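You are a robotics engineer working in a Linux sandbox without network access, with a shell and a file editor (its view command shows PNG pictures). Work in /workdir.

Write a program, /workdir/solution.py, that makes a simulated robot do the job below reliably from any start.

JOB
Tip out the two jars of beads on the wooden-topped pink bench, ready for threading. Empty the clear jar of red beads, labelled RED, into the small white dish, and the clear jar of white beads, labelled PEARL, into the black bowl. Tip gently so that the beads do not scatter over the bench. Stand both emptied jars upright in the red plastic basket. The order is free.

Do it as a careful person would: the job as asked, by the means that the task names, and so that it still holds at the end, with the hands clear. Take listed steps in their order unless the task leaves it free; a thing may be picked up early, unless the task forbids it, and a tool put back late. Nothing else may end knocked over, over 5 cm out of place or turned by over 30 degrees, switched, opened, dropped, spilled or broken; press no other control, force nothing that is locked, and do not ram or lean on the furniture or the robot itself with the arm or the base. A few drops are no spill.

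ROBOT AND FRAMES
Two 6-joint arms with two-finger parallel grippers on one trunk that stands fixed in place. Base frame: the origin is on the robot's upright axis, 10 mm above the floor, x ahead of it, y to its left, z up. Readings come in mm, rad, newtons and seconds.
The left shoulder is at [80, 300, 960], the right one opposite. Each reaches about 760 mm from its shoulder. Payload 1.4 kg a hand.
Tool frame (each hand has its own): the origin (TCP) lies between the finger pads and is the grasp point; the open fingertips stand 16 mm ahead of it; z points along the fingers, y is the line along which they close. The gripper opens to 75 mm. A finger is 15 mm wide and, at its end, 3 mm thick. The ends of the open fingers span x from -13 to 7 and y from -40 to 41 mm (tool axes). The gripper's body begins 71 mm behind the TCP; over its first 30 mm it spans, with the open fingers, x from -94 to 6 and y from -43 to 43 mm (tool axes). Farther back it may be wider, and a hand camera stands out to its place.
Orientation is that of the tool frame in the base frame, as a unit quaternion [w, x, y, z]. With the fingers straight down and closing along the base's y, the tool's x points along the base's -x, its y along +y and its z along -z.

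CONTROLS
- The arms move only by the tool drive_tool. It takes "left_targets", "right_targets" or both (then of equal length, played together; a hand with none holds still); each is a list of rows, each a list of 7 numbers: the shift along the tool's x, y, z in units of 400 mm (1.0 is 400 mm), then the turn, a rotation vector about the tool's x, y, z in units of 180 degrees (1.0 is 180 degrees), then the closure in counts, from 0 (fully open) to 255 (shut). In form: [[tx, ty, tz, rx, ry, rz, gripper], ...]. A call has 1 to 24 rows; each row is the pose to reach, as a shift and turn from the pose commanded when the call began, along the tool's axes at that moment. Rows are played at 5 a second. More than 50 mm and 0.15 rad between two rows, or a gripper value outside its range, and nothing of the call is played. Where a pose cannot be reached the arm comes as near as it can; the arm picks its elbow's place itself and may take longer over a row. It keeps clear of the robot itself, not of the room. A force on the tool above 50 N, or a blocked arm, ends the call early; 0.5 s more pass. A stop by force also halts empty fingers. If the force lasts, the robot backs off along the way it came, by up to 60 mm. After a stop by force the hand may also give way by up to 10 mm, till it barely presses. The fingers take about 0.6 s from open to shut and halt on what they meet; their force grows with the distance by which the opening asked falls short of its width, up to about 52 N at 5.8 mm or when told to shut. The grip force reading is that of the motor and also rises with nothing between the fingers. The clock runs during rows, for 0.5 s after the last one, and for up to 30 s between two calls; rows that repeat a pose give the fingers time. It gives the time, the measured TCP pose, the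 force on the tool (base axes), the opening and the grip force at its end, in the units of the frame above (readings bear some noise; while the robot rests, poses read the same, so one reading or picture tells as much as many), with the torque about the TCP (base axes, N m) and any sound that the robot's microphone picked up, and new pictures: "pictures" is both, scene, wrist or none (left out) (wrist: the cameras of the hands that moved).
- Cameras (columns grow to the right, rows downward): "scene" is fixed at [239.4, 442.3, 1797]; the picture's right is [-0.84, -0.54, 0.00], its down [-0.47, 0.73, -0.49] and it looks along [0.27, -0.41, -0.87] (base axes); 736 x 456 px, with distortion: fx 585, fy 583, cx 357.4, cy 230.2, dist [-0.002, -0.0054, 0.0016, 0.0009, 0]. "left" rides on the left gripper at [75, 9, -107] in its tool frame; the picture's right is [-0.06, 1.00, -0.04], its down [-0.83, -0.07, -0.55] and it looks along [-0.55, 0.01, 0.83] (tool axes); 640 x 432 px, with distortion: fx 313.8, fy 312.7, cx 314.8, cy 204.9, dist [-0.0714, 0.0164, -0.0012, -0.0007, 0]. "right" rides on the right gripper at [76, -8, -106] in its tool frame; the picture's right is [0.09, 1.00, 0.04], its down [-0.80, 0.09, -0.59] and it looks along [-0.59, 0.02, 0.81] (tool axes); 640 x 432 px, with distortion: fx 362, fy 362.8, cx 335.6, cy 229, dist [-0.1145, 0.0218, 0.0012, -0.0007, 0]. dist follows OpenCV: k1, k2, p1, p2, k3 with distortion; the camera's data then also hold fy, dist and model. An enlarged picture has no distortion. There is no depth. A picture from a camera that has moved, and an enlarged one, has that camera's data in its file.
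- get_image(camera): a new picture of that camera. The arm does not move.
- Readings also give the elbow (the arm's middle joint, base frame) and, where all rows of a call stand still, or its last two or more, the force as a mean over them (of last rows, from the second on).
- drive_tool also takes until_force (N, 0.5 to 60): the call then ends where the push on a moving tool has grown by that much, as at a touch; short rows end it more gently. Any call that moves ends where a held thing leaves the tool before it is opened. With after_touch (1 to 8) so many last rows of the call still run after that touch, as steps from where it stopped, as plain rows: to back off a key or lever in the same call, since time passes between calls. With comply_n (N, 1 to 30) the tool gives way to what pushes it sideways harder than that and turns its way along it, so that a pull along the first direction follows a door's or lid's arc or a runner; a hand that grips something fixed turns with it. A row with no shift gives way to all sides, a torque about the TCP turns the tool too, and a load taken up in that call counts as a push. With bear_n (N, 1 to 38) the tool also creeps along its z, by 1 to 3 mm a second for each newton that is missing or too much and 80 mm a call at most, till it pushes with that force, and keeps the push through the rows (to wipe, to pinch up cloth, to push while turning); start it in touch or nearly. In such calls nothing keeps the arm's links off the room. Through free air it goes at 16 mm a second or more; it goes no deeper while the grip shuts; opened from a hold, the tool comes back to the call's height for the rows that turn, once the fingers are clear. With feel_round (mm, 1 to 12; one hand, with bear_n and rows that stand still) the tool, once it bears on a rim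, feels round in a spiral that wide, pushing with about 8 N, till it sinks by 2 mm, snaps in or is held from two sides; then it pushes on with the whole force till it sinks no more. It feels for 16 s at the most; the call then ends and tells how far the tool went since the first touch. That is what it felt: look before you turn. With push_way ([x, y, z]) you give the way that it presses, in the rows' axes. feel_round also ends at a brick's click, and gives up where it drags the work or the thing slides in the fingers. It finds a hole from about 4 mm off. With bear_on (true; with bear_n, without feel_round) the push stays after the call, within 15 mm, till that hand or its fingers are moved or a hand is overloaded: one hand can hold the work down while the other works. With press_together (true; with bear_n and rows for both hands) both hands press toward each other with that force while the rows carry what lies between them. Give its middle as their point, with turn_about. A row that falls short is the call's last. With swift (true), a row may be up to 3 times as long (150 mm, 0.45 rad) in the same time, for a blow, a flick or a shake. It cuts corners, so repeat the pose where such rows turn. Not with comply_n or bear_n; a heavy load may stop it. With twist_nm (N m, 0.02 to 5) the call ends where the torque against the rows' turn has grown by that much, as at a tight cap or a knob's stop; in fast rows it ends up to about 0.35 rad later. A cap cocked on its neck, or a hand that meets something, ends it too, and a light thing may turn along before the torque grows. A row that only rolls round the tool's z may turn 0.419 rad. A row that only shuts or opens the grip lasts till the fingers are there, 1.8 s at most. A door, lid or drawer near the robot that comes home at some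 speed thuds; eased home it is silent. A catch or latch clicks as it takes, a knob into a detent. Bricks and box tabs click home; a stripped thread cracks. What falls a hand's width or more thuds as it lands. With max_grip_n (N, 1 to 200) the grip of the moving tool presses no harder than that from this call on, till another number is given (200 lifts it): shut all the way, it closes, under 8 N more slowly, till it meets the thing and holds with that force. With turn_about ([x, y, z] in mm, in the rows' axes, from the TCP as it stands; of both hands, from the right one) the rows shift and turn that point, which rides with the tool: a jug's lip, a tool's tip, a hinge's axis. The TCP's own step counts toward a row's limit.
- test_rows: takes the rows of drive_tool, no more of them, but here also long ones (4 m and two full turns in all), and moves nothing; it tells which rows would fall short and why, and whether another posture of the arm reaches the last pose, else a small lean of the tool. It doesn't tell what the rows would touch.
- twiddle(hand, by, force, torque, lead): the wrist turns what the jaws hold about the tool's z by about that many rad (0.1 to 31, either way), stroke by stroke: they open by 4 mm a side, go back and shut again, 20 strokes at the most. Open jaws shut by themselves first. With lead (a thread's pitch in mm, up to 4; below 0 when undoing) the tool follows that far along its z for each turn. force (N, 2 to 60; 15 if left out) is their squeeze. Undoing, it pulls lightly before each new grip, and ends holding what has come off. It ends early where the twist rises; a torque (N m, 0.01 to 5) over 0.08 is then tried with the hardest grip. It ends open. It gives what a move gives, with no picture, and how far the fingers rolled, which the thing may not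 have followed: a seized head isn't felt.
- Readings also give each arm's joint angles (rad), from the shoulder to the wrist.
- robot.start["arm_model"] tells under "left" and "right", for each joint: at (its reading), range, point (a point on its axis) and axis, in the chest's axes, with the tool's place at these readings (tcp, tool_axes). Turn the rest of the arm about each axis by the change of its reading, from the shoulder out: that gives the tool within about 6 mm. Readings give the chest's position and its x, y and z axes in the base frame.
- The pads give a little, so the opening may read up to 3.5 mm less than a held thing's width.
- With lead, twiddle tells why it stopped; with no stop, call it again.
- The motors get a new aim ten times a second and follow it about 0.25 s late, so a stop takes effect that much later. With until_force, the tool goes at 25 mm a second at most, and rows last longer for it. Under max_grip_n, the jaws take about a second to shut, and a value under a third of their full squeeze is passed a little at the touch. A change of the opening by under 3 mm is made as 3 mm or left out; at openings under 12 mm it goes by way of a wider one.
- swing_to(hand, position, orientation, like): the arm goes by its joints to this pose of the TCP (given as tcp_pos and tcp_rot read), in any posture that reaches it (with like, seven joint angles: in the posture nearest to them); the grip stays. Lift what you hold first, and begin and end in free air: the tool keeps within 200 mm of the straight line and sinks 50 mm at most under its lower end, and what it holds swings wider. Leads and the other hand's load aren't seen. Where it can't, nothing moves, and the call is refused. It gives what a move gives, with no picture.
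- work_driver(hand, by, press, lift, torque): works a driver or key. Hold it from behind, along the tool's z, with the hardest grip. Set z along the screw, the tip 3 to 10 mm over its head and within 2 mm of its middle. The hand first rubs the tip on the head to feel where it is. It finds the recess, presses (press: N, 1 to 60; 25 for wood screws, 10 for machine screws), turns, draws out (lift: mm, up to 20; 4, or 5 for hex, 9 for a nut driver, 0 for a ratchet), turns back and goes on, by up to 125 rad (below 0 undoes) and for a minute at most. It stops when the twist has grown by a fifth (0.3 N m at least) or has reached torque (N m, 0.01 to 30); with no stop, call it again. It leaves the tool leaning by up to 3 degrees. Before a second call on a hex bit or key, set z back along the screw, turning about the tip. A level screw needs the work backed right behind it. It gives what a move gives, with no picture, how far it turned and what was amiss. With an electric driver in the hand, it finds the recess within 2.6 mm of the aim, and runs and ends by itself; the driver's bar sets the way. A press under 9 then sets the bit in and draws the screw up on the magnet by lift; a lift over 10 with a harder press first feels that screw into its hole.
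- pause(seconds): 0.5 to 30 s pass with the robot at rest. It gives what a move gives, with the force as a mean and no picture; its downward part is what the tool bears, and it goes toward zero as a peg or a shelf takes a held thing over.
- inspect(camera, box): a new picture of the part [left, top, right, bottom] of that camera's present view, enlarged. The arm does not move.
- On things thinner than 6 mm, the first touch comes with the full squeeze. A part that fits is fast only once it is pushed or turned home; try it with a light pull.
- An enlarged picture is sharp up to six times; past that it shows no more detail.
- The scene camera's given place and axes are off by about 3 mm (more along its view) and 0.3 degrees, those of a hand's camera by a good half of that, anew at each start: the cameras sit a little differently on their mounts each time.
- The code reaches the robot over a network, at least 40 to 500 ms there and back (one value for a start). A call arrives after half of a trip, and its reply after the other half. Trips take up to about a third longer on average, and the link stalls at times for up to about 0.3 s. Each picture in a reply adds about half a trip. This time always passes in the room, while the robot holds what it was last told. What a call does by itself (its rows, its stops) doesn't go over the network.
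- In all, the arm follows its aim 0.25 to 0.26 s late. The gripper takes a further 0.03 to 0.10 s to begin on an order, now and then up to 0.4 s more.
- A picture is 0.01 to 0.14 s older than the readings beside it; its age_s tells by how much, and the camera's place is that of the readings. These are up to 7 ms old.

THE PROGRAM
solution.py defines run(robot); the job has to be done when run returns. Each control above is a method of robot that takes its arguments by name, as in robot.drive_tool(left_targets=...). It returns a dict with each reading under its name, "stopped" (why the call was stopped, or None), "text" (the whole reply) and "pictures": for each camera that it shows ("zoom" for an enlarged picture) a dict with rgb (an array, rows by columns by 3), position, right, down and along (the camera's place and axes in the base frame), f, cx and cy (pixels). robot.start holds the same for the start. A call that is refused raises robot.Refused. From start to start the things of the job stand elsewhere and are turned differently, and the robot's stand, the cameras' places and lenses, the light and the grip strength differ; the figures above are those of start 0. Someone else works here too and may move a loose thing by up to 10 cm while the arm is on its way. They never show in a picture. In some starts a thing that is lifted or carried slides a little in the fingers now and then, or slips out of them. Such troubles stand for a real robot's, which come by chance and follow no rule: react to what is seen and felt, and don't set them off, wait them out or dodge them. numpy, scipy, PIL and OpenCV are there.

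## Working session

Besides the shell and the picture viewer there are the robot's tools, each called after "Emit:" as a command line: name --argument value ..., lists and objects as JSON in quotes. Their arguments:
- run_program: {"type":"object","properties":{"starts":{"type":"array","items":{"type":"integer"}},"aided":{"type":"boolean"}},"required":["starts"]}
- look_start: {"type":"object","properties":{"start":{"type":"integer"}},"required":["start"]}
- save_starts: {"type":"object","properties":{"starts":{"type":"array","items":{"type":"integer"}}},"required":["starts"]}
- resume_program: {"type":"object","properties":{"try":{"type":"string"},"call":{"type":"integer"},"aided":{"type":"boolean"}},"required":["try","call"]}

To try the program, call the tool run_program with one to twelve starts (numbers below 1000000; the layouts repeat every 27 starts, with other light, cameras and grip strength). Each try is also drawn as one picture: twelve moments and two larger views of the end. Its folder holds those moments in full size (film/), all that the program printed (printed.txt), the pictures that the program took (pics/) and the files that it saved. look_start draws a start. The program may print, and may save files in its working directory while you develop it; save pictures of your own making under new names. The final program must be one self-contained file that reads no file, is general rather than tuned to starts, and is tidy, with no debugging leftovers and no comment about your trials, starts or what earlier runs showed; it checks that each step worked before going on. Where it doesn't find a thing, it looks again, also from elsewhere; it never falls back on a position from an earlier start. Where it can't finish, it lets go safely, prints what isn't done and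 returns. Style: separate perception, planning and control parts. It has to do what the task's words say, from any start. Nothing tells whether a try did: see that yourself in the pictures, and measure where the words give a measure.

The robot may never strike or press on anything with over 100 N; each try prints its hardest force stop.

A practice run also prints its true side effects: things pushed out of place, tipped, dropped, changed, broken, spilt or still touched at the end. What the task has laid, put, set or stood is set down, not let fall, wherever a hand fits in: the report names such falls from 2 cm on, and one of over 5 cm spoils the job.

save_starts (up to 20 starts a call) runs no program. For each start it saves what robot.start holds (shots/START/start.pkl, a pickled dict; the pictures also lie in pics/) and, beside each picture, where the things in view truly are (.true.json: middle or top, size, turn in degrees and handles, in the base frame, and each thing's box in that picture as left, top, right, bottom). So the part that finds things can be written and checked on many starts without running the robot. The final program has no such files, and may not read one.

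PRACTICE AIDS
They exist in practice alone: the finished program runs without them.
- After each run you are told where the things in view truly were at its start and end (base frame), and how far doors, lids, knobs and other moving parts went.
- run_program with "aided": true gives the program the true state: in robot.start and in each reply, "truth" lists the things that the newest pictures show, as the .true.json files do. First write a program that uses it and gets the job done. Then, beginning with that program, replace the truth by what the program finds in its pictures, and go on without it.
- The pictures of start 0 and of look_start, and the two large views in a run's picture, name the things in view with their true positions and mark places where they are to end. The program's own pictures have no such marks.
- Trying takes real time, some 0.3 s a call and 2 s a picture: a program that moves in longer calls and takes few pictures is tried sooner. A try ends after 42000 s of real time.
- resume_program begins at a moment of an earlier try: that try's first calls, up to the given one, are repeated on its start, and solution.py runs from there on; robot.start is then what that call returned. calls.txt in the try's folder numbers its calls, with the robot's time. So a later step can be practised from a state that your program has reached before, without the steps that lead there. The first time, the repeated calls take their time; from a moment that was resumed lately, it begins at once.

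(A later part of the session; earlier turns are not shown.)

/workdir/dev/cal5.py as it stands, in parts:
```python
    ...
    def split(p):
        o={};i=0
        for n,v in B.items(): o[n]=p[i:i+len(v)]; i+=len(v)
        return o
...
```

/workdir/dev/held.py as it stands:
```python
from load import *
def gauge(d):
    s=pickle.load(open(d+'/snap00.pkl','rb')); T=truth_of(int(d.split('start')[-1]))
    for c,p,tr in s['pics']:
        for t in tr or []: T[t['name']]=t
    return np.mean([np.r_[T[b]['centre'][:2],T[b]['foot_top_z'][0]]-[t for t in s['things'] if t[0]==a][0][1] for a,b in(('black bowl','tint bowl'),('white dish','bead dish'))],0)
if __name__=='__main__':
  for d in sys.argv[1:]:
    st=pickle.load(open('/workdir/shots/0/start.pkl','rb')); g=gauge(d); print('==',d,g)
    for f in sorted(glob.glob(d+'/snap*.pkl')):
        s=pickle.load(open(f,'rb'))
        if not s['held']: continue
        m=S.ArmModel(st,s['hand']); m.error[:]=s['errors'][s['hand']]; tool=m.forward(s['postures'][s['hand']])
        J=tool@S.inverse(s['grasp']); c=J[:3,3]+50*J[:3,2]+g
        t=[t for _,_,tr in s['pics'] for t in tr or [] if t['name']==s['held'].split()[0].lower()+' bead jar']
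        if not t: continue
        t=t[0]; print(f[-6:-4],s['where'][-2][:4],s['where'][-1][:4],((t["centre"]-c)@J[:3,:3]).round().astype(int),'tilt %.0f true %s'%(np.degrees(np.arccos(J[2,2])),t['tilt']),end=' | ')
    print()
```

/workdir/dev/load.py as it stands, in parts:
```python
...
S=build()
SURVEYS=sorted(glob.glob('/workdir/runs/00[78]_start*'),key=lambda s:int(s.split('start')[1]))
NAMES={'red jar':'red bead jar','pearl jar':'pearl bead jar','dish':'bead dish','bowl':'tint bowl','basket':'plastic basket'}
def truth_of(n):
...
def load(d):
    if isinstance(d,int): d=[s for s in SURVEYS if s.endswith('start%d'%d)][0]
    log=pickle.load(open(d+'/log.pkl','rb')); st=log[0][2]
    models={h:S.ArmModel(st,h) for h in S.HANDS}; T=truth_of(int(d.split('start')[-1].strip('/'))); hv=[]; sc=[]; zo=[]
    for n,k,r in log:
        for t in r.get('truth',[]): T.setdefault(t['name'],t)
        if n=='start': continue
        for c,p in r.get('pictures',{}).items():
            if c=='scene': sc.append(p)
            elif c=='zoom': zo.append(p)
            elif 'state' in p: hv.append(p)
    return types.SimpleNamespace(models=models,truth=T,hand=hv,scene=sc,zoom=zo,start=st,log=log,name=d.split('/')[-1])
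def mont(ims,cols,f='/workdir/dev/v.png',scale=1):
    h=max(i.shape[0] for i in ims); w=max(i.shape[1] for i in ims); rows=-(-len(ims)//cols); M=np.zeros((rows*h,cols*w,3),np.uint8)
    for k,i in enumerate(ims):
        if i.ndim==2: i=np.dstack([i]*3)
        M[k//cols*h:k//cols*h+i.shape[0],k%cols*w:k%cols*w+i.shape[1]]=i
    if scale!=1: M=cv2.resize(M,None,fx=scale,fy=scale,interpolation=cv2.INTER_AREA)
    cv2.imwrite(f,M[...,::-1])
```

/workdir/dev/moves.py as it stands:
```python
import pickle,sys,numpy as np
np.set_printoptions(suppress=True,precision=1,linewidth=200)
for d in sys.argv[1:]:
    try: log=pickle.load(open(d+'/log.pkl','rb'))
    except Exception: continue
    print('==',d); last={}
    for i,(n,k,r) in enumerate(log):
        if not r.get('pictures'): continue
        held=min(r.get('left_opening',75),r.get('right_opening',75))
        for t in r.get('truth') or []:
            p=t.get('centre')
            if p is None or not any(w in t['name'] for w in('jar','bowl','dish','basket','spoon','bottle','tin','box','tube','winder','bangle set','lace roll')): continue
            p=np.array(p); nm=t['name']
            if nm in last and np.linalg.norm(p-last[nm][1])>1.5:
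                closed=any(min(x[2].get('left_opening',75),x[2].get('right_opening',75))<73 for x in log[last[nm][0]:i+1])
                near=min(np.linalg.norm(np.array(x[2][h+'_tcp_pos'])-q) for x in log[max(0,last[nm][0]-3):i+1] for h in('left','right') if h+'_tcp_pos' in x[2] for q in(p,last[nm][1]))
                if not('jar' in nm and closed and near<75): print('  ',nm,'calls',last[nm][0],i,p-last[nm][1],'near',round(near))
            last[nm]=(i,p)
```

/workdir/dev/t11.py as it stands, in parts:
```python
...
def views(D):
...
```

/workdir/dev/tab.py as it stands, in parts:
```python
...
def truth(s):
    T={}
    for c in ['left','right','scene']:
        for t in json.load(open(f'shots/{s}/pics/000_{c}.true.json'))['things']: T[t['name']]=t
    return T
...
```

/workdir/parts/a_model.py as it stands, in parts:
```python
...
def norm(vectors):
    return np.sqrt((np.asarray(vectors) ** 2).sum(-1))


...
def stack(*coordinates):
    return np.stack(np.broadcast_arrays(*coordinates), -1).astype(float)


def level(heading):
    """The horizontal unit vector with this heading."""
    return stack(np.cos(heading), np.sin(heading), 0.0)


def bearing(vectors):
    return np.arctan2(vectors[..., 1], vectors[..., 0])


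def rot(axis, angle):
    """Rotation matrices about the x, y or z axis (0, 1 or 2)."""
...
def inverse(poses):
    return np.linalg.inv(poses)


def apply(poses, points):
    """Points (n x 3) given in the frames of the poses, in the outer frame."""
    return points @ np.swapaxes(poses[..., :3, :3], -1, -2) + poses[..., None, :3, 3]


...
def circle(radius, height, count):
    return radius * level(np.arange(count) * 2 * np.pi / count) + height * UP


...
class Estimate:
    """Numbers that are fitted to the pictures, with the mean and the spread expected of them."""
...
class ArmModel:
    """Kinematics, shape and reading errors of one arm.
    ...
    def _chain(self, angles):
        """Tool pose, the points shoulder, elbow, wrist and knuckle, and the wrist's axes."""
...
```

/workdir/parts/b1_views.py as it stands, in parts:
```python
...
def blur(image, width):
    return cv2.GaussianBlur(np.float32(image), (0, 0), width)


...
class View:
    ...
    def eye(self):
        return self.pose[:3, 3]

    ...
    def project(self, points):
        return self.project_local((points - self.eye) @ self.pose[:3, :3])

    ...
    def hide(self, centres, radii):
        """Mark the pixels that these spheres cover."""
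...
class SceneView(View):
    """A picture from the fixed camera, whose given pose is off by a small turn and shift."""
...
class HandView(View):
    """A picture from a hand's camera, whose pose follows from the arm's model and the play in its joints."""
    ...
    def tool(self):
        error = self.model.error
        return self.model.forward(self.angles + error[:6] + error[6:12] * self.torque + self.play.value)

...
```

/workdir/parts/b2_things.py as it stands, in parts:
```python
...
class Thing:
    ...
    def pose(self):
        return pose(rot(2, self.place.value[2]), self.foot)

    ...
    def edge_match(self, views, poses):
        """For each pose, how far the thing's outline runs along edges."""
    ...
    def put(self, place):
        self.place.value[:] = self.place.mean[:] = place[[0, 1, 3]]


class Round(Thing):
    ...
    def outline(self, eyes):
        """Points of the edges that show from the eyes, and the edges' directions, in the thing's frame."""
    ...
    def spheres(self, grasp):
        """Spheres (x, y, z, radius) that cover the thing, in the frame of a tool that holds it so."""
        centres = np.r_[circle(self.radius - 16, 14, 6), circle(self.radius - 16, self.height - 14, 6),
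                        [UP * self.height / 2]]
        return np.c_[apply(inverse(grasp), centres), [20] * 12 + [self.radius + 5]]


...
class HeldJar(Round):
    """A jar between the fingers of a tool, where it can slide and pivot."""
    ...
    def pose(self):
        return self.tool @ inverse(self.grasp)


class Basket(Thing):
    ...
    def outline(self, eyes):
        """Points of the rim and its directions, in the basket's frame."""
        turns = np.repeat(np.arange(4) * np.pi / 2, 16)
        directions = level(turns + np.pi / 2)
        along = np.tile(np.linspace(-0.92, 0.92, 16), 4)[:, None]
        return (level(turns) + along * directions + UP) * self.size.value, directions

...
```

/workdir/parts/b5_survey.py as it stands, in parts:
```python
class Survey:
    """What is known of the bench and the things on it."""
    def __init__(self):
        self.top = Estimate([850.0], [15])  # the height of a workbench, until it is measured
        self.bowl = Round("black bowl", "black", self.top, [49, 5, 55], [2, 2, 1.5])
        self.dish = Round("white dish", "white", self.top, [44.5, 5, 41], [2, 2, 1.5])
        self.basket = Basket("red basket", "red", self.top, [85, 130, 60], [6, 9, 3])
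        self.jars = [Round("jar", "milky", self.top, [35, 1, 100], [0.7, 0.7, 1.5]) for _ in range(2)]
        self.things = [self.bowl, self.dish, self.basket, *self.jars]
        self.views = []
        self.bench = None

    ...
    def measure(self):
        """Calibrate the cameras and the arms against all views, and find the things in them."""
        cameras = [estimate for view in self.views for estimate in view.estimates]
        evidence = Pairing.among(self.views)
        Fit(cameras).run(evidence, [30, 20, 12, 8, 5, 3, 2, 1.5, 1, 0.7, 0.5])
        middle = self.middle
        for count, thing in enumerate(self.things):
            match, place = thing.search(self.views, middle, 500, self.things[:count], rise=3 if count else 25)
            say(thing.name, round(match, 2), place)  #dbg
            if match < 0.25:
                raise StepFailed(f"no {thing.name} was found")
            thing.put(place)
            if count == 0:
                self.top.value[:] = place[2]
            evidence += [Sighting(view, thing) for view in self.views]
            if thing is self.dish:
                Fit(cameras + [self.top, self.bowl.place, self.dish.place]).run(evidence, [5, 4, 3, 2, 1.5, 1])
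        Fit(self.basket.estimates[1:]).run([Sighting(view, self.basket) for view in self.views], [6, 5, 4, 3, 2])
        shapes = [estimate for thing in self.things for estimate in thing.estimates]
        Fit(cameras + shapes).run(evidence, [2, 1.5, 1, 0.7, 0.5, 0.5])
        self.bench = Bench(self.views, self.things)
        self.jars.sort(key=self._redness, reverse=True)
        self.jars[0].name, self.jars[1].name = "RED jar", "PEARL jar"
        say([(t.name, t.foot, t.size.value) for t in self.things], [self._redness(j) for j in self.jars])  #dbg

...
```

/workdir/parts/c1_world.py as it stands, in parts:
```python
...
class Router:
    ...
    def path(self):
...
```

View /workdir/runs/010_start114/film.png

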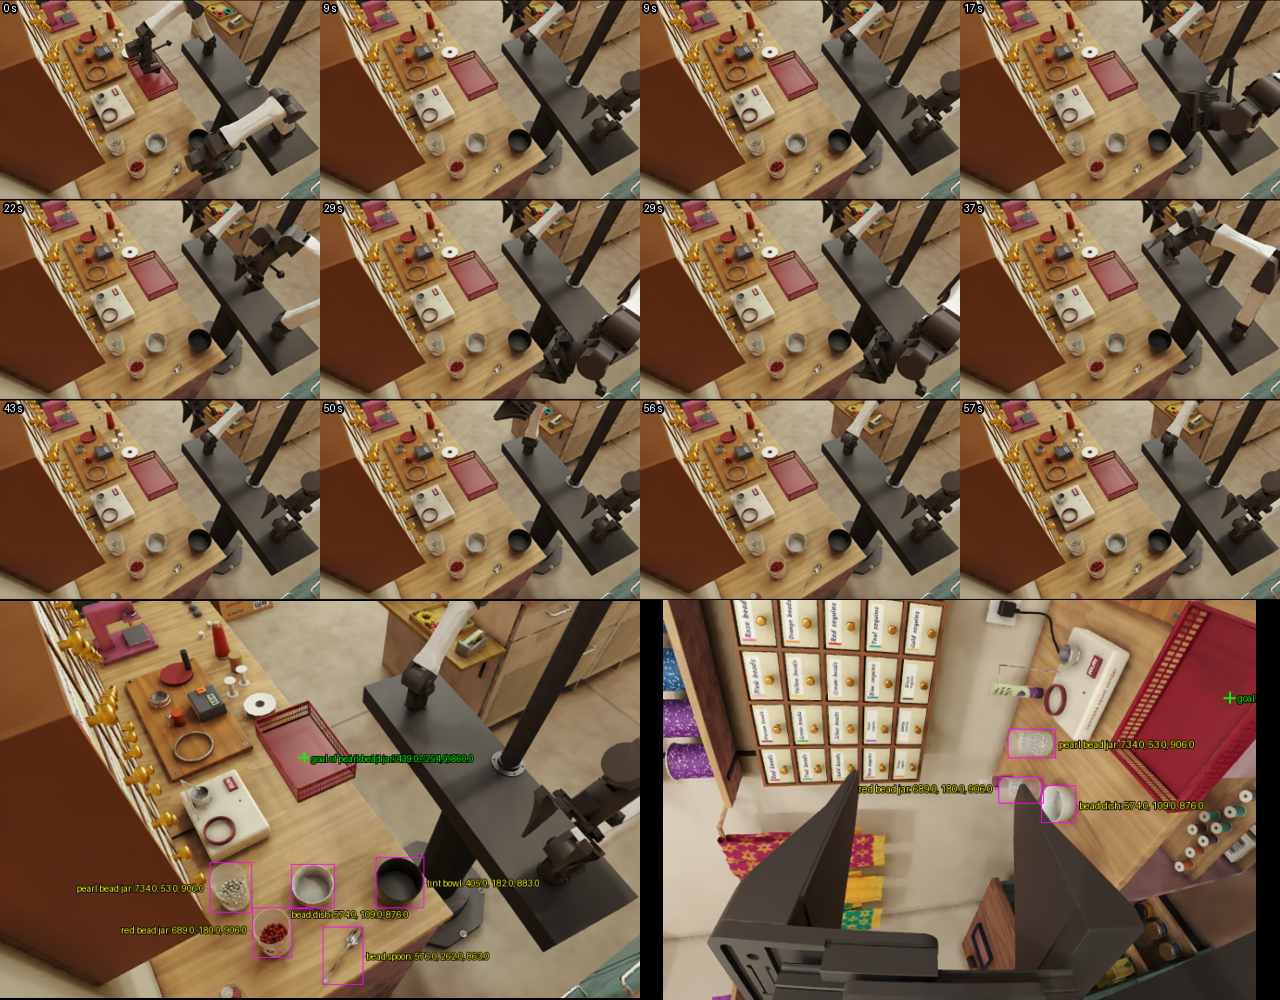

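```bash
cd /workdir/dev && cat > snaps.py <<'E'
from load import *
from held import gauge
TN={'black bowl':'tint bowl','white dish':'bead dish','red basket':'plastic basket','RED jar':'red bead jar','PEARL jar':'pearl bead jar'}
_st={}
def start_of(d):
    import os,json
    if d not in _st:
        if os.path.exists(d+'/start.pkl'): _st[d]=pickle.load(open(d+'/start.pkl','rb'))
        else:
            _st[d]=pickle.load(open(d+'/log.pkl','rb'))[0][2]; pickle.dump(_st[d],open(d+'/start.pkl','wb'))
    return _st[d]
def rundir(n): return sorted(glob.glob('/workdir/runs/*_start%d'%n))[-1]
def snap(n,k):
    d=rundir(n); s=pickle.load(open(d+'/snap%02d.pkl'%k,'rb')); st=start_of(d)
    ms={h:S.ArmModel(st,h) for h in S.HANDS}
    for h in ms: ms[h].error[:]=s['errors'][h]
    sv=S.Survey(); sv.top.value[:]=s['things'][0][1][2]
    for t,(name,foot,place,size) in zip(sv.things,s['things']):
        t.name=name; t.place.value[:]=t.place.mean[:]=place; t.size.value[:]=size
        if abs(foot[2]-sv.top.value[0])>1e-6: t.base=S.Estimate([foot[2]],[0])
    err=S.Estimate(s['scene'],np.zeros(6)); views=[]; T={}
    for c,p,tr in s['pics']:
        for t in tr or []: T[t['name']]=t
        v=S.SceneView(p,err) if c in('scene','zoom') else S.HandView(p,ms[c],*p['state'][1:4])
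        for h in ms:
            if h!=c: ce,ra=ms[h].spheres(s['postures'][h],S.NOTHING); v.hide(ce,ra+6)
        views.append(v)
    held=[t for t in sv.things if t.name==s['held']]
    return types.SimpleNamespace(s=s,models=ms,survey=sv,views=views,truth=T,held=held[0] if held else None,grasp=s['grasp'],dir=d,where=s['where'])
def draw(im,v,t,col=(0,255,0),k=1):
    f=t.pose; p,_=t.outline((v.eye-f[:3,3])@f[:3,:3])
    for x,y in v.project(S.apply(f,p)): 
        if abs(x)<5000 and abs(y)<5000: cv2.circle(im,(int((x+.5)*k),int((y+.5)*k)),2,col,-1)
def over(o,v):
    im=v.rgb.copy()
    for t in o.survey.things:
        if t is o.held: t=S.HeldJar(t,o.views[-1].tool,o.grasp)
        draw(im,v,t)
    return im
if __name__=='__main__':
    ims=[]
    for a in sys.argv[3:]:
        n,k=map(int,a.split(':')[:2]); o=snap(n,k); v=o.views[0 if a.endswith(':s') else -1]; im=over(o,v); cv2.putText(im,a,(5,20),0,.7,(255,255,0),2); ims.append(im)
    mont(ims,int(sys.argv[1]),scale=float(sys.argv[2]))
E
python3 snaps.py 3 0.8 0:14 0:15 0:16 0:18 0:19 0:20 121:8 121:10 121:12; python3 - <<'E'
import sys; sys.path.insert(0,'/workdir/dev')
from snaps import *
m=S.ArmModel(start_of(rundir(0)),'left')
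for q in (S.REST,np.array([-0.264,-0.747,1.365,1.152,0,0])): print(m._chain(q)[1][3]-m.base)
print(m.low,m.high,m.tool)
E
```

```text
[ 59.46   0.   279.44]
[  5.94  -1.61 413.51]
[-3.02 -1.54  0.36 -1.54 -1.54 -2.06] [2.58 2.06 3.05 1.54 1.54 2.06] [ 44.05  -0.07 166.29]
```

View /workdir/dev/v.png

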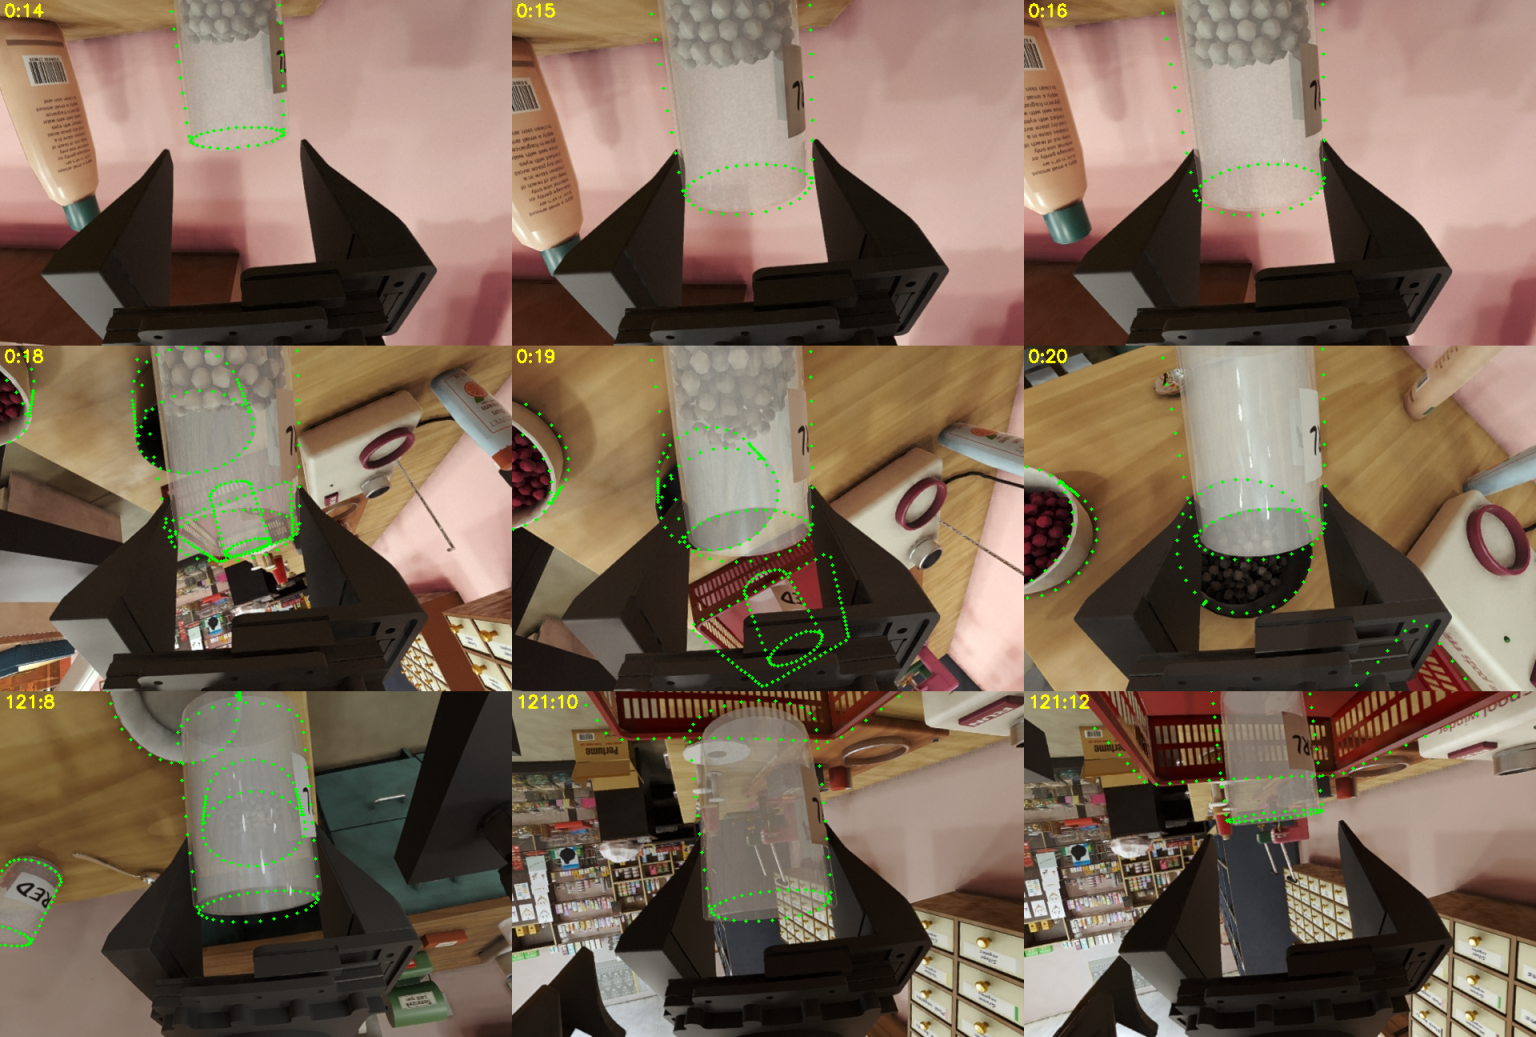

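```bash
cd /workdir
cd dev && cat > t20.py <<'E'
from snaps import *
ims=[]
for n,k in((0,14),(0,16),(121,10)):
    o=snap(n,k); v=o.views[-1]
    for sg,th in((.8,.02),(1.3,.006),(1.3,.003)):
        t=np.log(S.blur(v.rgb,sg)+10)@S.TO_TINT*S.CONTRAST
        a,d=(cv2.Sobel(t,-1,*q)/8 for q in((1,0),(0,1))); e=(a*a+d*d).sum(2)+th**2
        E=S.blur(cv2.merge([(d*d-a*a).sum(2)/e,-2*(a*d).sum(2)/e]),.8)
        h=np.uint8((np.arctan2(E[...,1],E[...,0])/np.pi*90)%180); ims.append(cv2.cvtColor(np.dstack([h,h*0+255,np.uint8(255*S.norm(E))]),cv2.COLOR_HSV2RGB)[:340,120:480])
mont(ims,3,scale=1.1)
E
python3 t20.py
```

```text
(no output)
```

View /workdir/dev/v.png

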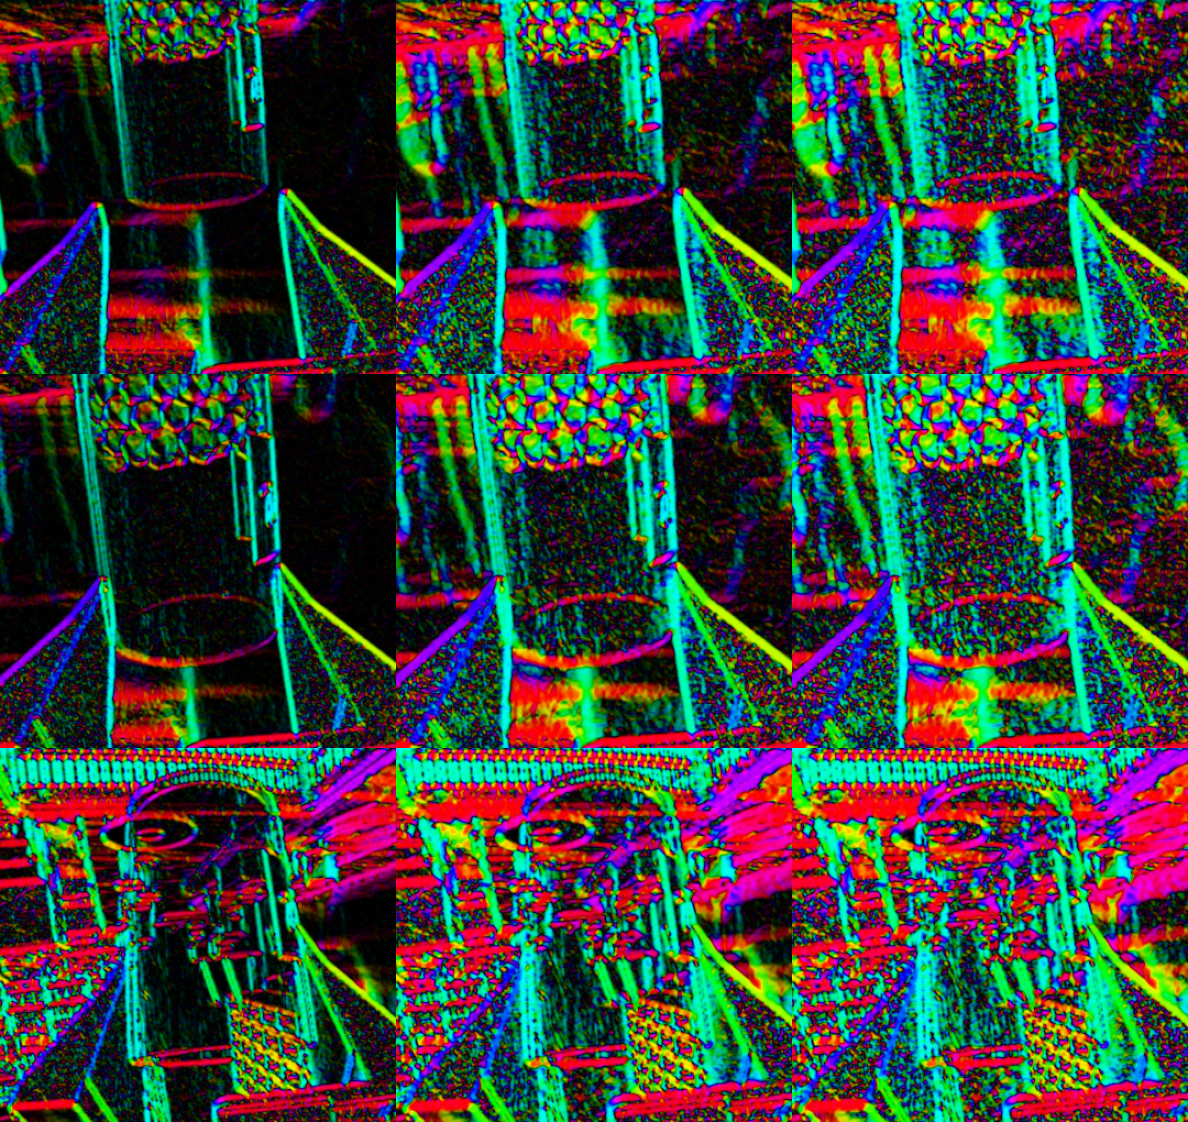

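```bash
cd /workdir/dev && cat > t21.py <<'E'
from snaps import *
from functools import cached_property
D=S.DEG
def edges(v,th=.01,s2=1.2):
    a,d=(cv2.Sobel(v.tint*S.CONTRAST,-1,*q)/8 for q in((1,0),(0,1))); e=(a*a+d*d).sum(2)+th**2
    return S.blur(cv2.merge([(d*d-a*a).sum(2)/e,-2*(a*d).sum(2)/e]),s2)
class Near(S.Round):
    def outline(self,eyes):
        radius,bevel,height=34.,1.,100.
        half=np.arccos(np.minimum(radius/S.norm(eyes[...,None,:2]),1))
        angles=S.bearing(eyes)[...,None]+np.r_[np.arange(40)*np.pi/20,np.zeros(80)]
        angles=angles+half*np.r_[np.zeros(40),np.linspace(-.9,.9,20),np.repeat([-1,1],30)]
        heights=np.r_[np.full(40,height),np.full(20,bevel),np.tile(np.linspace(bevel+4,height-4,30),2)]
        return radius*S.level(angles)+heights[:,None]*S.UP,np.where(np.arange(120)[:,None]<60,S.level(angles+np.pi/2),S.UP)
def grasp_of(x): return S.pose(S.rot(0,x[...,4])@S.rot(1,np.pi/2+x[...,0]),S.stack(-x[...,2],x[...,3],x[...,1]))
def climb(f,x0,sp,seed=0):
    r=np.random.default_rng(seed); X=x0[None]
    for n,keep,k in((1500,60,1),(15,30,.3),(20,15,.15),(30,8,.08),(40,4,.04)):
        X=np.r_[X,np.repeat(X,n,0)+r.normal(0,k,(n*len(X),len(x0)))*sp]; s=f(X); X=X[np.argsort(-s)[:keep]]
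    return X[0],s.max()
if __name__=='__main__':
  for n in map(int,sys.argv[1:]):
    d=rundir(n); g=gauge(d); print('==',n); prev=None
    for k in range(len(glob.glob(d+'/snap*'))):
        o=snap(n,k)
        if not o.held: prev=None; continue
        v=o.views[-1]; v.edges=edges(v); G=o.grasp; x0=np.array([np.arcsin(-G[2,2]),G[2,3],-G[0,3],0,0]); sp=np.array([6*D,7,7,1.2,.7*D])
        J=Near('j','milky',o.survey.top,[34,1,100],[0,0,0]); tool=v.tool
        x,s=climb(lambda X:J.edge_match([v],tool@S.inverse(grasp_of(X)))-.004*(((X-x0)/sp)**2).sum(1),x0,sp)
        P=tool@S.inverse(grasp_of(x)); t=o.truth.get(TN[o.held.name])
        print('\n' if prev is None else '',k,'%.2f'%s,((x-x0)/[D,1,1,1,D]).round().astype(int),end=' ');prev=1
        if t: print(((t['centre']-g-P[:3,3]-50*P[:3,2])@P[:3,:3]).round().astype(int),'%.0f'%(t['tilt']-np.arccos(P[2,2])/D),end='|')
    print()
E
python3 t21.py 0 111 121 118
```

```text
== 0

 3 0.64 [0 2 1 0 0] [-2 -2  1] -1| 4 0.63 [ 3  4  0 -1  1] [-5 -1  1] 3| 5 0.62 [-1  1  1  1  0] [ 1  1 -1] 0| 6 0.67 [-2  0  3  0  1] [-3  0 -2] -1| 7 0.72 [-1  0  1  0  0] [-2  0  0] -0| 8 0.62 [-1  1  3  0  0] [-2  0 -2] -0| 9 0.44 [-1  0  1  0  0] [-3 -2 -3] -0| 10 0.46 [-1  0  3 -1  0] [-4 -1 -3] -0| 11 0.25 [-3  0  5  0  0] [-6  0 -3] -1|
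 16 0.57 [-1 -1 16 -1  0] [-6  3 -1] -2| 17 0.53 [ 0  0 16  0  0] [-4  0  2] 0| 18 0.62 [ 0  0 16  0  0] [-2 -3 -1] -0| 19 0.73 [-1  0 15 -1  0] [-2 -2  0] -0| 20 0.68 [-1 -2 16  0  0] [-3 -1 -2] -0| 21 0.66 [ 0  1 16  0  0] [-2 -3 -1] 1| 22 0.56 [-2  0 15  0  0] [-2 -3 -2] -1| 23 0.47 [ 2  1 20 -1 -1] [-8 -2 -1] -0| 24 0.44 [ 0  1 11  0  0] [ 2 -1  0] -0|
== 111

 4 0.52 [-5  7 -4  0  0] [-7 -1  5] -5| 5 0.45 [-5  7 -4  0  0] [-8 -2 -5] -3| 6 0.52 [-6  6 -4  0  0] [-5  0 -8] -4| 7 0.53 [-5  6 -4 -1  1] [-5 -1 -8] -4| 8 0.52 [-3  8 -8 -1  0] [-4 -1 -5] -4| 9 0.56 [-2  8 -8 -1  1] [-5 -1 -4] -3| 10 0.52 [-3  7 -6 -2  1] [-5  0 -7] -4| 11 0.49 [ 0 -8 -5  0  0] [-11  -1 -19] 0| 12 0.46 [  3 -13  -9   0   1] [ -9  -1 -22] -2| 13 0.21 [ 6  9  3 -2  0] [-23  -2   1] -5| 14 0.17 [-8  6 -9 -2  0] [ 21  -7 -73] -8| 15 0.37 [  7 -14  -5   1   0] [-6 -1 -6] -6|
 20 0.57 [-3  6 -2  0  1] [0 4 7] -3| 21 0.62 [-4  2  6  0  0] [-8  2 -6] -3| 22 0.66 [-3  4  0  0  0] [0 0 0] -1| 23 0.66 [-3  4  0  1  0] [-3  0 -2] -1| 24 0.65 [-1  5 -4  0  0] [-2  0 -2] -1| 25 0.66 [-1  4 -2  1  0] [-2  2 -2] -1| 26 0.55 [ 4 -4  2 -1  0] [-11   2 -12] -1| 27 0.53 [-8 -3  5  0  0] [ -2   2 -12] -7| 28 0.36 [-1  4 -2  0  0] [ 0  2 -4] 2|
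== 121

 3 0.49 [0 7 5 1 1] [ 0 -1  7] 0| 4 0.66 [15  0 -7 -1  0] [-2 -2 -3] 12| 5 0.70 [ 1  7 -1 -4 -1] [ 0 -3  0] -0| 6 0.71 [ 0  7  1 -1  0] [-3  0  0] -1| 7 0.70 [ 1  6  2 -1  0] [-3  0 -3] -0| 8 0.70 [ 1  7  0 -2  0] [ 0 -1  0] -1| 9 0.59 [8 6 9 0 0] [-10  -2   0] -0| 10 0.53 [11 -2  8  0  0] [-7 -5  1] 1| 11 0.59 [12 -2  2  0  0] [ 0 -3  3] 0|
 16 0.59 [-3  8  5  1  0] [-9 -2  8] -2| 17 0.60 [11  2 -6  2  0] [-7 -1  3] -4| 18 0.64 [ 6 -4  0  1  0] [-9  0 -7] -4| 19 0.60 [ 5 -7 -1  1  0] [-10   1  -8] -3|
 25 0.46 [-3  4  0  1  0] [-4  2  4] -3| 26 0.51 [-3  7 -1  0 -1] [-6  0  3] -2| 27 0.54 [-3  6  0  0 -1] [-5  1  0] -1| 28 0.57 [-3  5  0  0 -1] [-7  0 -2] -1| 29 0.62 [-3  6  0  0 -1] [-7  0 -6] -1| 30 0.57 [-2  8 -3  1 -1] [-4  1  1] -1| 31 0.52 [-2  4  0  1  0] [-6  5 -2] -2| 32 0.44 [-2  4 -1  0  1] [-6  2 -7] -1| 33 0.33 [-3  2  4  1  0] [-10   2  -8] 2|
== 118

 5 0.58 [-2  5 -1 -1  0] [ 0 -1  4] -2| 6 0.54 [-4  2  0 -1  0] [ 0 -1  3] -2|
 10 0.58 [-2  2  5  0  0] [-1 -1  2] -2| 11 0.55 [-1  3  3 -1  1] [-2 -1  0] -2| 12 0.57 [-2  2  5 -1  0] [-2 -1 -2] -1| 13 0.65 [-2  2  3 -1  0] [ 0 -1 -1] -1| 14 0.75 [-2  3  3 -1 -1] [-1 -3  0] -1| 15 0.61 [-2  1  6  0  0] [-2  0 -3] -2| 16 0.49 [ 9 -2  8 -1  0] [-10  -8  -4] -4| 17 0.47 [ 8 -4  9 -1  0] [-9 -2 -3] -3| 18 0.45 [ 6  0 -5  2  1] [8 3 5] -1|
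 24 0.55 [-4  2  0 -1 -1] [-8 -2  5] -3| 25 0.55 [-5  2 -1  0 -1] [-6 -1  4] -3|
 29 0.58 [-4  0  0  0 -2] [-7 -5  5] -2| 30 0.56 [-2  2 -3 -2 -1] [-9 -2  1] -1| 31 0.57 [ 3  2 -6 -2 -1] [-7 -3  3] 3| 32 0.64 [-2  2 -2 -2 -1] [-8 -2 -1] -1| 33 0.73 [ 1  2 -6 -2 -1] [-7 -2 -1] -1| 34 0.71 [-1  2 -5 -2 -1] [-6 -3 -4] -2| 35 0.64 [ 0  1 -4 -1 -1] [-10  -1  -2] -1| 36 0.54 [ 1  0 -8 -2  1] [-6  1 -3] -2| 37 0.44 [ 1 -2 -6 -2  0] [-8  0 -4] 3| 38 0.43 [ 1 -2 -7 -2  0] [-5  1 -3] 3|
```

```bash
cd /workdir/dev && cat > t22.py <<'E'
from t21 import *
for n in map(int,sys.argv[1:]):
    d=rundir(n); g=gauge(d); print('==',n,end='')
    for k in range(len(glob.glob(d+'/snap*'))):
        s=pickle.load(open(d+'/snap%02d.pkl'%k,'rb'))
        if s['held'] or 'pick' not in s['where'][1:]: continue
        o=snap(n,k); v=o.views[-1]; v.edges=edges(v); tool=v.tool
        jar=min(o.survey.jars,key=lambda j:S.norm(j.foot-tool[:3,3])); t=o.truth.get(TN[jar.name])
        if not t: continue
        true=np.r_[t['centre'][:2],t['foot_top_z'][0]]-g
        J=Near('j','milky',o.survey.top,[34,1,100],[0,0,0]); x0=jar.foot; sp=np.array([7.,7,6])
        x,sc=climb(lambda X:J.edge_match([v],S.pose(np.eye(3),X))-.004*(((X-x0)/sp)**2).sum(1),x0,sp)
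        R=S.rot(2,S.bearing(tool[:3,2]))
        print('\n  %s r%.0f'%(v.model.hand[0],S.norm((true-v.model.origin)[:2])) if len(o.views)==2 else '',k,'%.2f'%sc,((x-true)@R).round(1),end='|')
    print()
E
python3 t22.py 0 109 111 112 116 118 119 121
```

```text
== 0
  l r639 1 0.58 [ 2.6 -0.6 -0.9]| 2 0.58 [ 2.9 -0.3 -0.9]|
  l r747 14 0.55 [ 2.2  1.1 -3. ]| 15 0.51 [ 9.5 -1.3 -0.5]|
== 109
  l r697 1 0.55 [ 8.1 -2.2  1.3]| 2 0.49 [ 0.9 -3.2  0. ]|
  l r771 15 0.58 [ 1.2 -3.1  0.1]| 16 0.56 [-10.5  -4.8   8.2]|
  l r618 20 0.72 [ 1.7 -4.2  0.6]|
  l r618 21 0.73 [ 1.6 -4.2  0.7]| 22 0.62 [-2.1 -4.5  2.1]|
  l r563 28 0.59 [-0.4 -5.1  2.1]| 29 0.59 [ 1.3 -5.2  1.4]|
== 111
  l r739 2 0.34 [-30.7 106.2  -2.4]| 3 0.44 [ 6.7  1.3 -5.3]|
  r r726 18 0.49 [-2.2 -4.9 -6. ]| 19 0.47 [ 3.2 -3.3 -3.4]|
== 112
  l r501 1 0.47 [-0.6  1.8 -2.8]| 2 0.47 [ 2.1  1.  -0.1]|
  l r732 15 0.43 [-2.3  0.5 -7.9]| 16 0.41 [-1.4  1.1 -7.3]|
== 116
  l r722 1 0.50 [ 6.3  0.4 -1.9]| 2 0.57 [ 2.3 -0.5 -2.2]|
  r r700 14 0.59 [ 0.1 -3.5 -5.1]| 15 0.61 [ 0.  -3.5 -6.7]|
== 118
  r r741 1 0.40 [ 2.4  2.  -6.5]|
  l r766 3 0.45 [ 4.6  1.4 -3.8]| 4 0.48 [-1.7  1.1 -5.5]|
  l r724 8 0.46 [ 7.9 -1.2 -1.5]| 9 0.49 [ 0.7  1.7 -5. ]|
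  r r741 21 0.43 [ 8.3  1.3 -5.2]|
  r r741 22 0.41 [ 8.7  1.7 -4.8]| 23 0.45 [ 5.2  3.2 -6.3]|
  r r724 27 0.45 [10.6  2.4 -4.4]| 28 0.54 [ 2.3  8.  -3.5]|
== 119
  l r606 1 0.48 [ 7.8 -1.4 -2. ]| 2 0.42 [ 5.8 -0.8 -3.1]|
  l r782 14 0.54 [ 0.1  1.5 -7.5]| 15 0.52 [-8.7  0.6 -0.2]|
  l r731 20 0.51 [ 2.5  2.2 -6.3]| 21 0.58 [-4.   1.4 -2.5]|
== 121
  l r597 1 0.44 [ 1.2  0.3 -6.7]| 2 0.45 [ 5.5  1.2 -6.4]|
  l r663 14 0.64 [ 4.7  4.6 -8.8]| 15 0.53 [  0.8   4.4 -11. ]|
  r r705 23 0.41 [10.1  0.8 -5. ]| 24 0.39 [ 0.6 -1.5 -7.1]|
```

```bash
cd /workdir/dev && cat > t23.py <<'E'
from t21 import *
ims=[]
for n,k in((0,15),(109,16),(119,15),(118,27),(121,23),(109,1)):
    o=snap(n,k); g=gauge(o.dir); v=o.views[-1]; v.edges=edges(v); tool=v.tool
    jar=min(o.survey.jars,key=lambda j:S.norm(j.foot-tool[:3,3]))
    J=Near('j','milky',o.survey.top,[34,1,100],[0,0,0]); x0=jar.foot; sp=np.array([7.,7,6])
    x,sc=climb(lambda X:J.edge_match([v],S.pose(np.eye(3),X))-.004*(((X-x0)/sp)**2).sum(1),x0,sp)
    J.put(np.r_[x,0]); J.base=S.Estimate([x[2]],[0]); print(x-x0)
    im=cv2.resize(v.rgb,None,fx=2,fy=2,interpolation=cv2.INTER_CUBIC); draw(im,v,J,k=2); c=int(v.project(x+70*S.UP)[0])*2
    ims.append(im[:580,c-230:c+230])
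mont(ims,3)
E
python3 t23.py
```

```text
[12.84 -3.08 -0.48]
[-8.45  3.85  8.2 ]
[-4.29  1.07 -0.19]
[-0.16  1.38 -4.35]
[ 6.42 10.31 -4.99]
[ 4.13 -6.89  1.26]
```

View /workdir/dev/v.png

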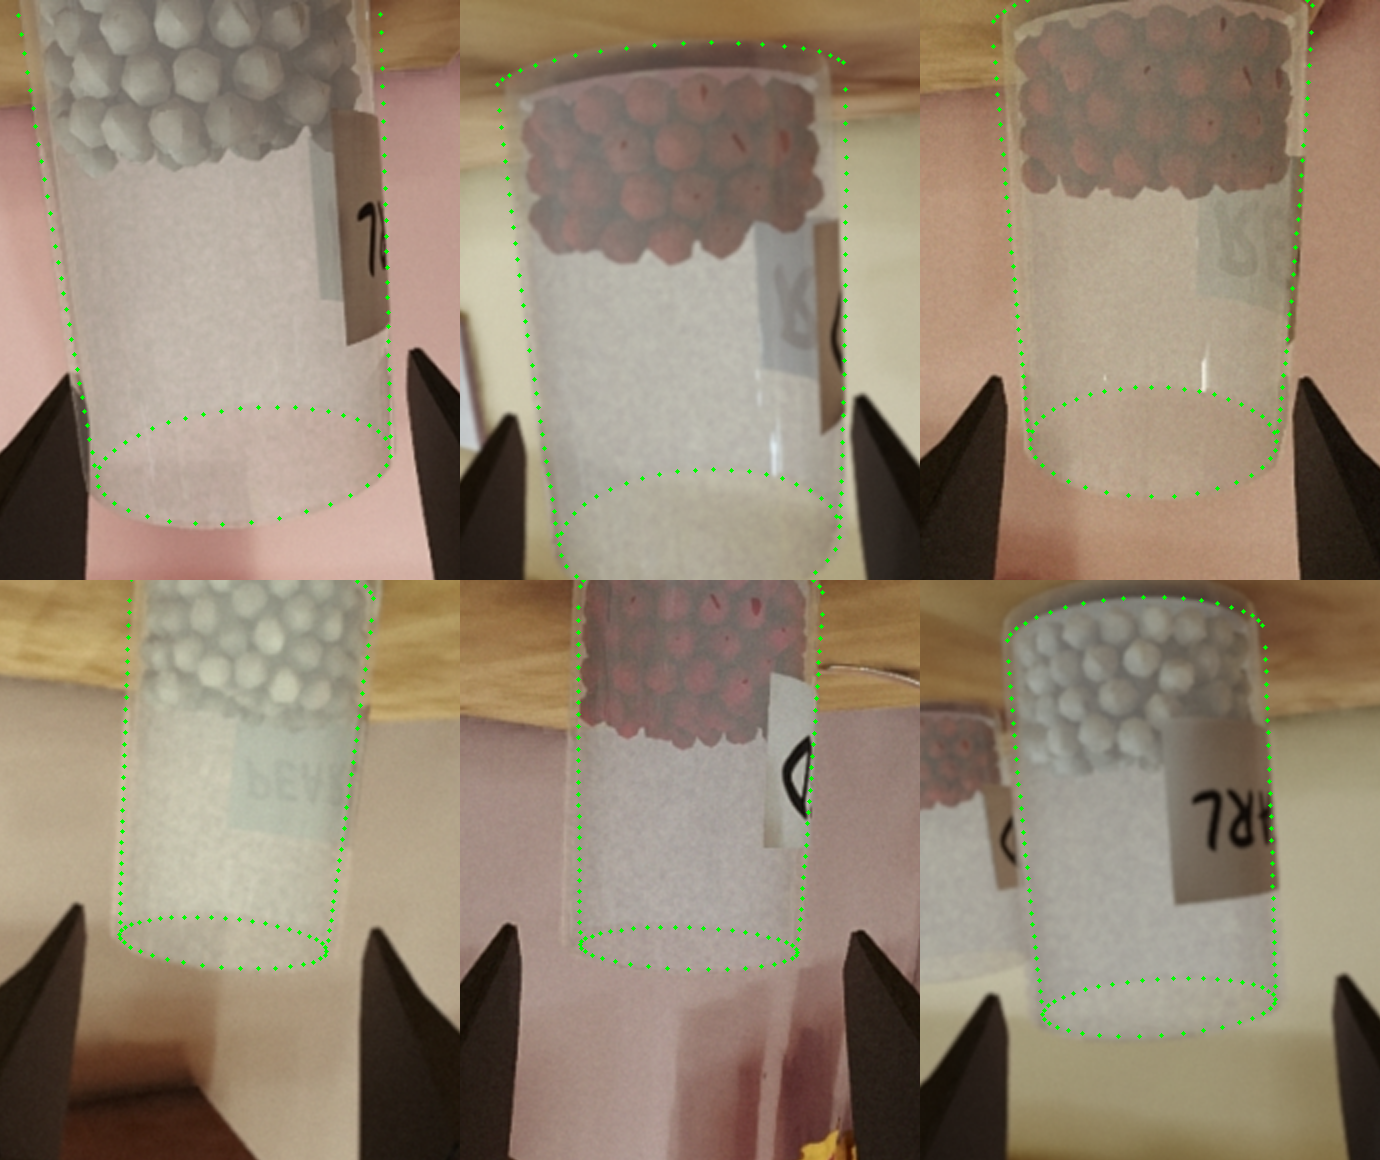

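```bash
cd /workdir/dev && cat > t24.py <<'E'
from t21 import *
import os
class Near2(S.Round):
    wall=2.5
    def outline(self,eyes):
        P=[];Dr=[]; b=S.bearing(eyes)[...,None]
        for radius,floor,rim in((35.,0.,np.linspace(-1.3,1.3,14)),(35-self.wall,self.wall,np.arange(36)*np.pi/18)):
            half=np.arccos(np.minimum(radius/S.norm(eyes[...,None,:2]),1)); m=len(rim)
            angles=b+np.r_[rim,np.zeros(50)]+half*np.r_[np.zeros(m),np.linspace(-.9,.9,10),np.repeat([-1,1],20)]
            heights=np.r_[np.full(m,100.),np.full(10,floor),np.tile(np.linspace(5,96,20),2)]
            P.append(radius*S.level(angles)+heights[:,None]*S.UP); Dr.append(np.where(np.arange(m+50)[:,None]<m+10,S.level(angles+np.pi/2),S.UP))
        return np.concatenate(P,-2),np.concatenate(Dr,-2)
def cases():
    C=[]
    for n in (0,109,111,112,116,118,119,121):
        d=rundir(n); g=gauge(d)
        for k in range(len(glob.glob(d+'/snap*'))):
            s=pickle.load(open(d+'/snap%02d.pkl'%k,'rb'))
            if s['held'] or 'pick' not in s['where'][1:] or (n,k)==(111,2): continue
            o=snap(n,k); v=o.views[-1]; tool=v.tool
            jar=min(o.survey.jars,key=lambda j:S.norm(j.foot-tool[:3,3])); t=o.truth.get(TN[jar.name])
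            if t: C.append((n,k,v,np.r_[t['centre'][:2],t['foot_top_z'][0]]-g,len(o.views)))
    return C
if __name__=='__main__':
  C=cases()
  for wall,th,s2 in((2.5,.01,.8),(2.5,.02,.8),(2,.01,.8),(3,.01,.8)):
    E=[]; Near2.wall=wall
    for n,k,v,true,nv in C:
        v.edges=edges(v,th,s2); J=Near2('j','milky',None,[34,1,100],[0,0,0]); sp=np.array([7.,7,6])
        x,sc=climb(lambda X:J.edge_match([v],S.pose(np.eye(3),X))-.002*(((X-true)/sp)**2).sum(1),true,sp)
        E.append(np.r_[(x-true)@S.rot(2,S.bearing(v.tool[:3,2])),sc,nv])
    E=np.array(E); print(wall,th,s2,[(E[E[:,4]==a,:4].mean(0),E[E[:,4]==a,:4].std(0)) for a in(2,1)]); print(E[:,0].round().astype(int))
E
time python3 t24.py
```

```text
2.5 0.01 0.8 [(array([ 4.25, -0.3 , -3.24,  0.51]), array([2.3 , 2.74, 2.97, 0.08])), (array([ 2.17, -0.31, -1.89,  0.47]), array([4.66, 2.9 , 4.71, 0.06]))]
[ 3  7  4 12  4  2  4 -9  3  5 -1  4  3  2  5  4  3  2 -1  2  3  6  2 -1  9  3  3  4  3  1  5  8 10  0  5  3  3 -8  6 -2  7  4  4  2  7  5]
2.5 0.02 0.8 [(array([ 4.14, -0.46, -3.19,  0.4 ]), array([2.41, 2.67, 2.98, 0.09])), (array([ 2.02, -0.3 , -1.6 ,  0.38]), array([4.66, 2.91, 4.52, 0.05]))]
[ 3  7  4 13  4  2  4 -9  3  4 -1  3  3  2  4  2  3  1 -1  2  3  5  2  0 10  3  3  4  4  1  4  8 10  0  5  3  2 -8  6 -3  8  4  5  2  7  5]
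2 0.01 0.8 [(array([ 4.56, -0.33, -3.22,  0.52]), array([2.54, 2.88, 3.01, 0.08])), (array([ 2.95, -0.33, -1.78,  0.48]), array([5.  , 2.94, 4.85, 0.06]))]
[ 5  3  4 13  5  3  3 -8  4  4 -1  5  2  5  6  6  3  3 -2  1  4  6  3  0 10  4  3  3  6  1  3  9 11  4  6  4  3 -9  6 -3  6 11  5  3  7  2]
3 0.01 0.8 [(array([ 3.83, -0.36, -3.26,  0.5 ]), array([2.18, 2.72, 2.93, 0.08])), (array([ 2.04, -0.25, -1.87,  0.46]), array([4.33, 3.16, 4.26, 0.05]))]
[ 2  6  3  7  3  1  3 -9  3  3 -1  3  5  6  5  5  2  0  0  1  3  4  1 -1  9  2  3  3  4  1  4  9  8  3  5  5  3 -9  5 -2  7  3  3  1  7  3]
real	0m29.901s
user	0m27.016s
sys	0m3.091s
```

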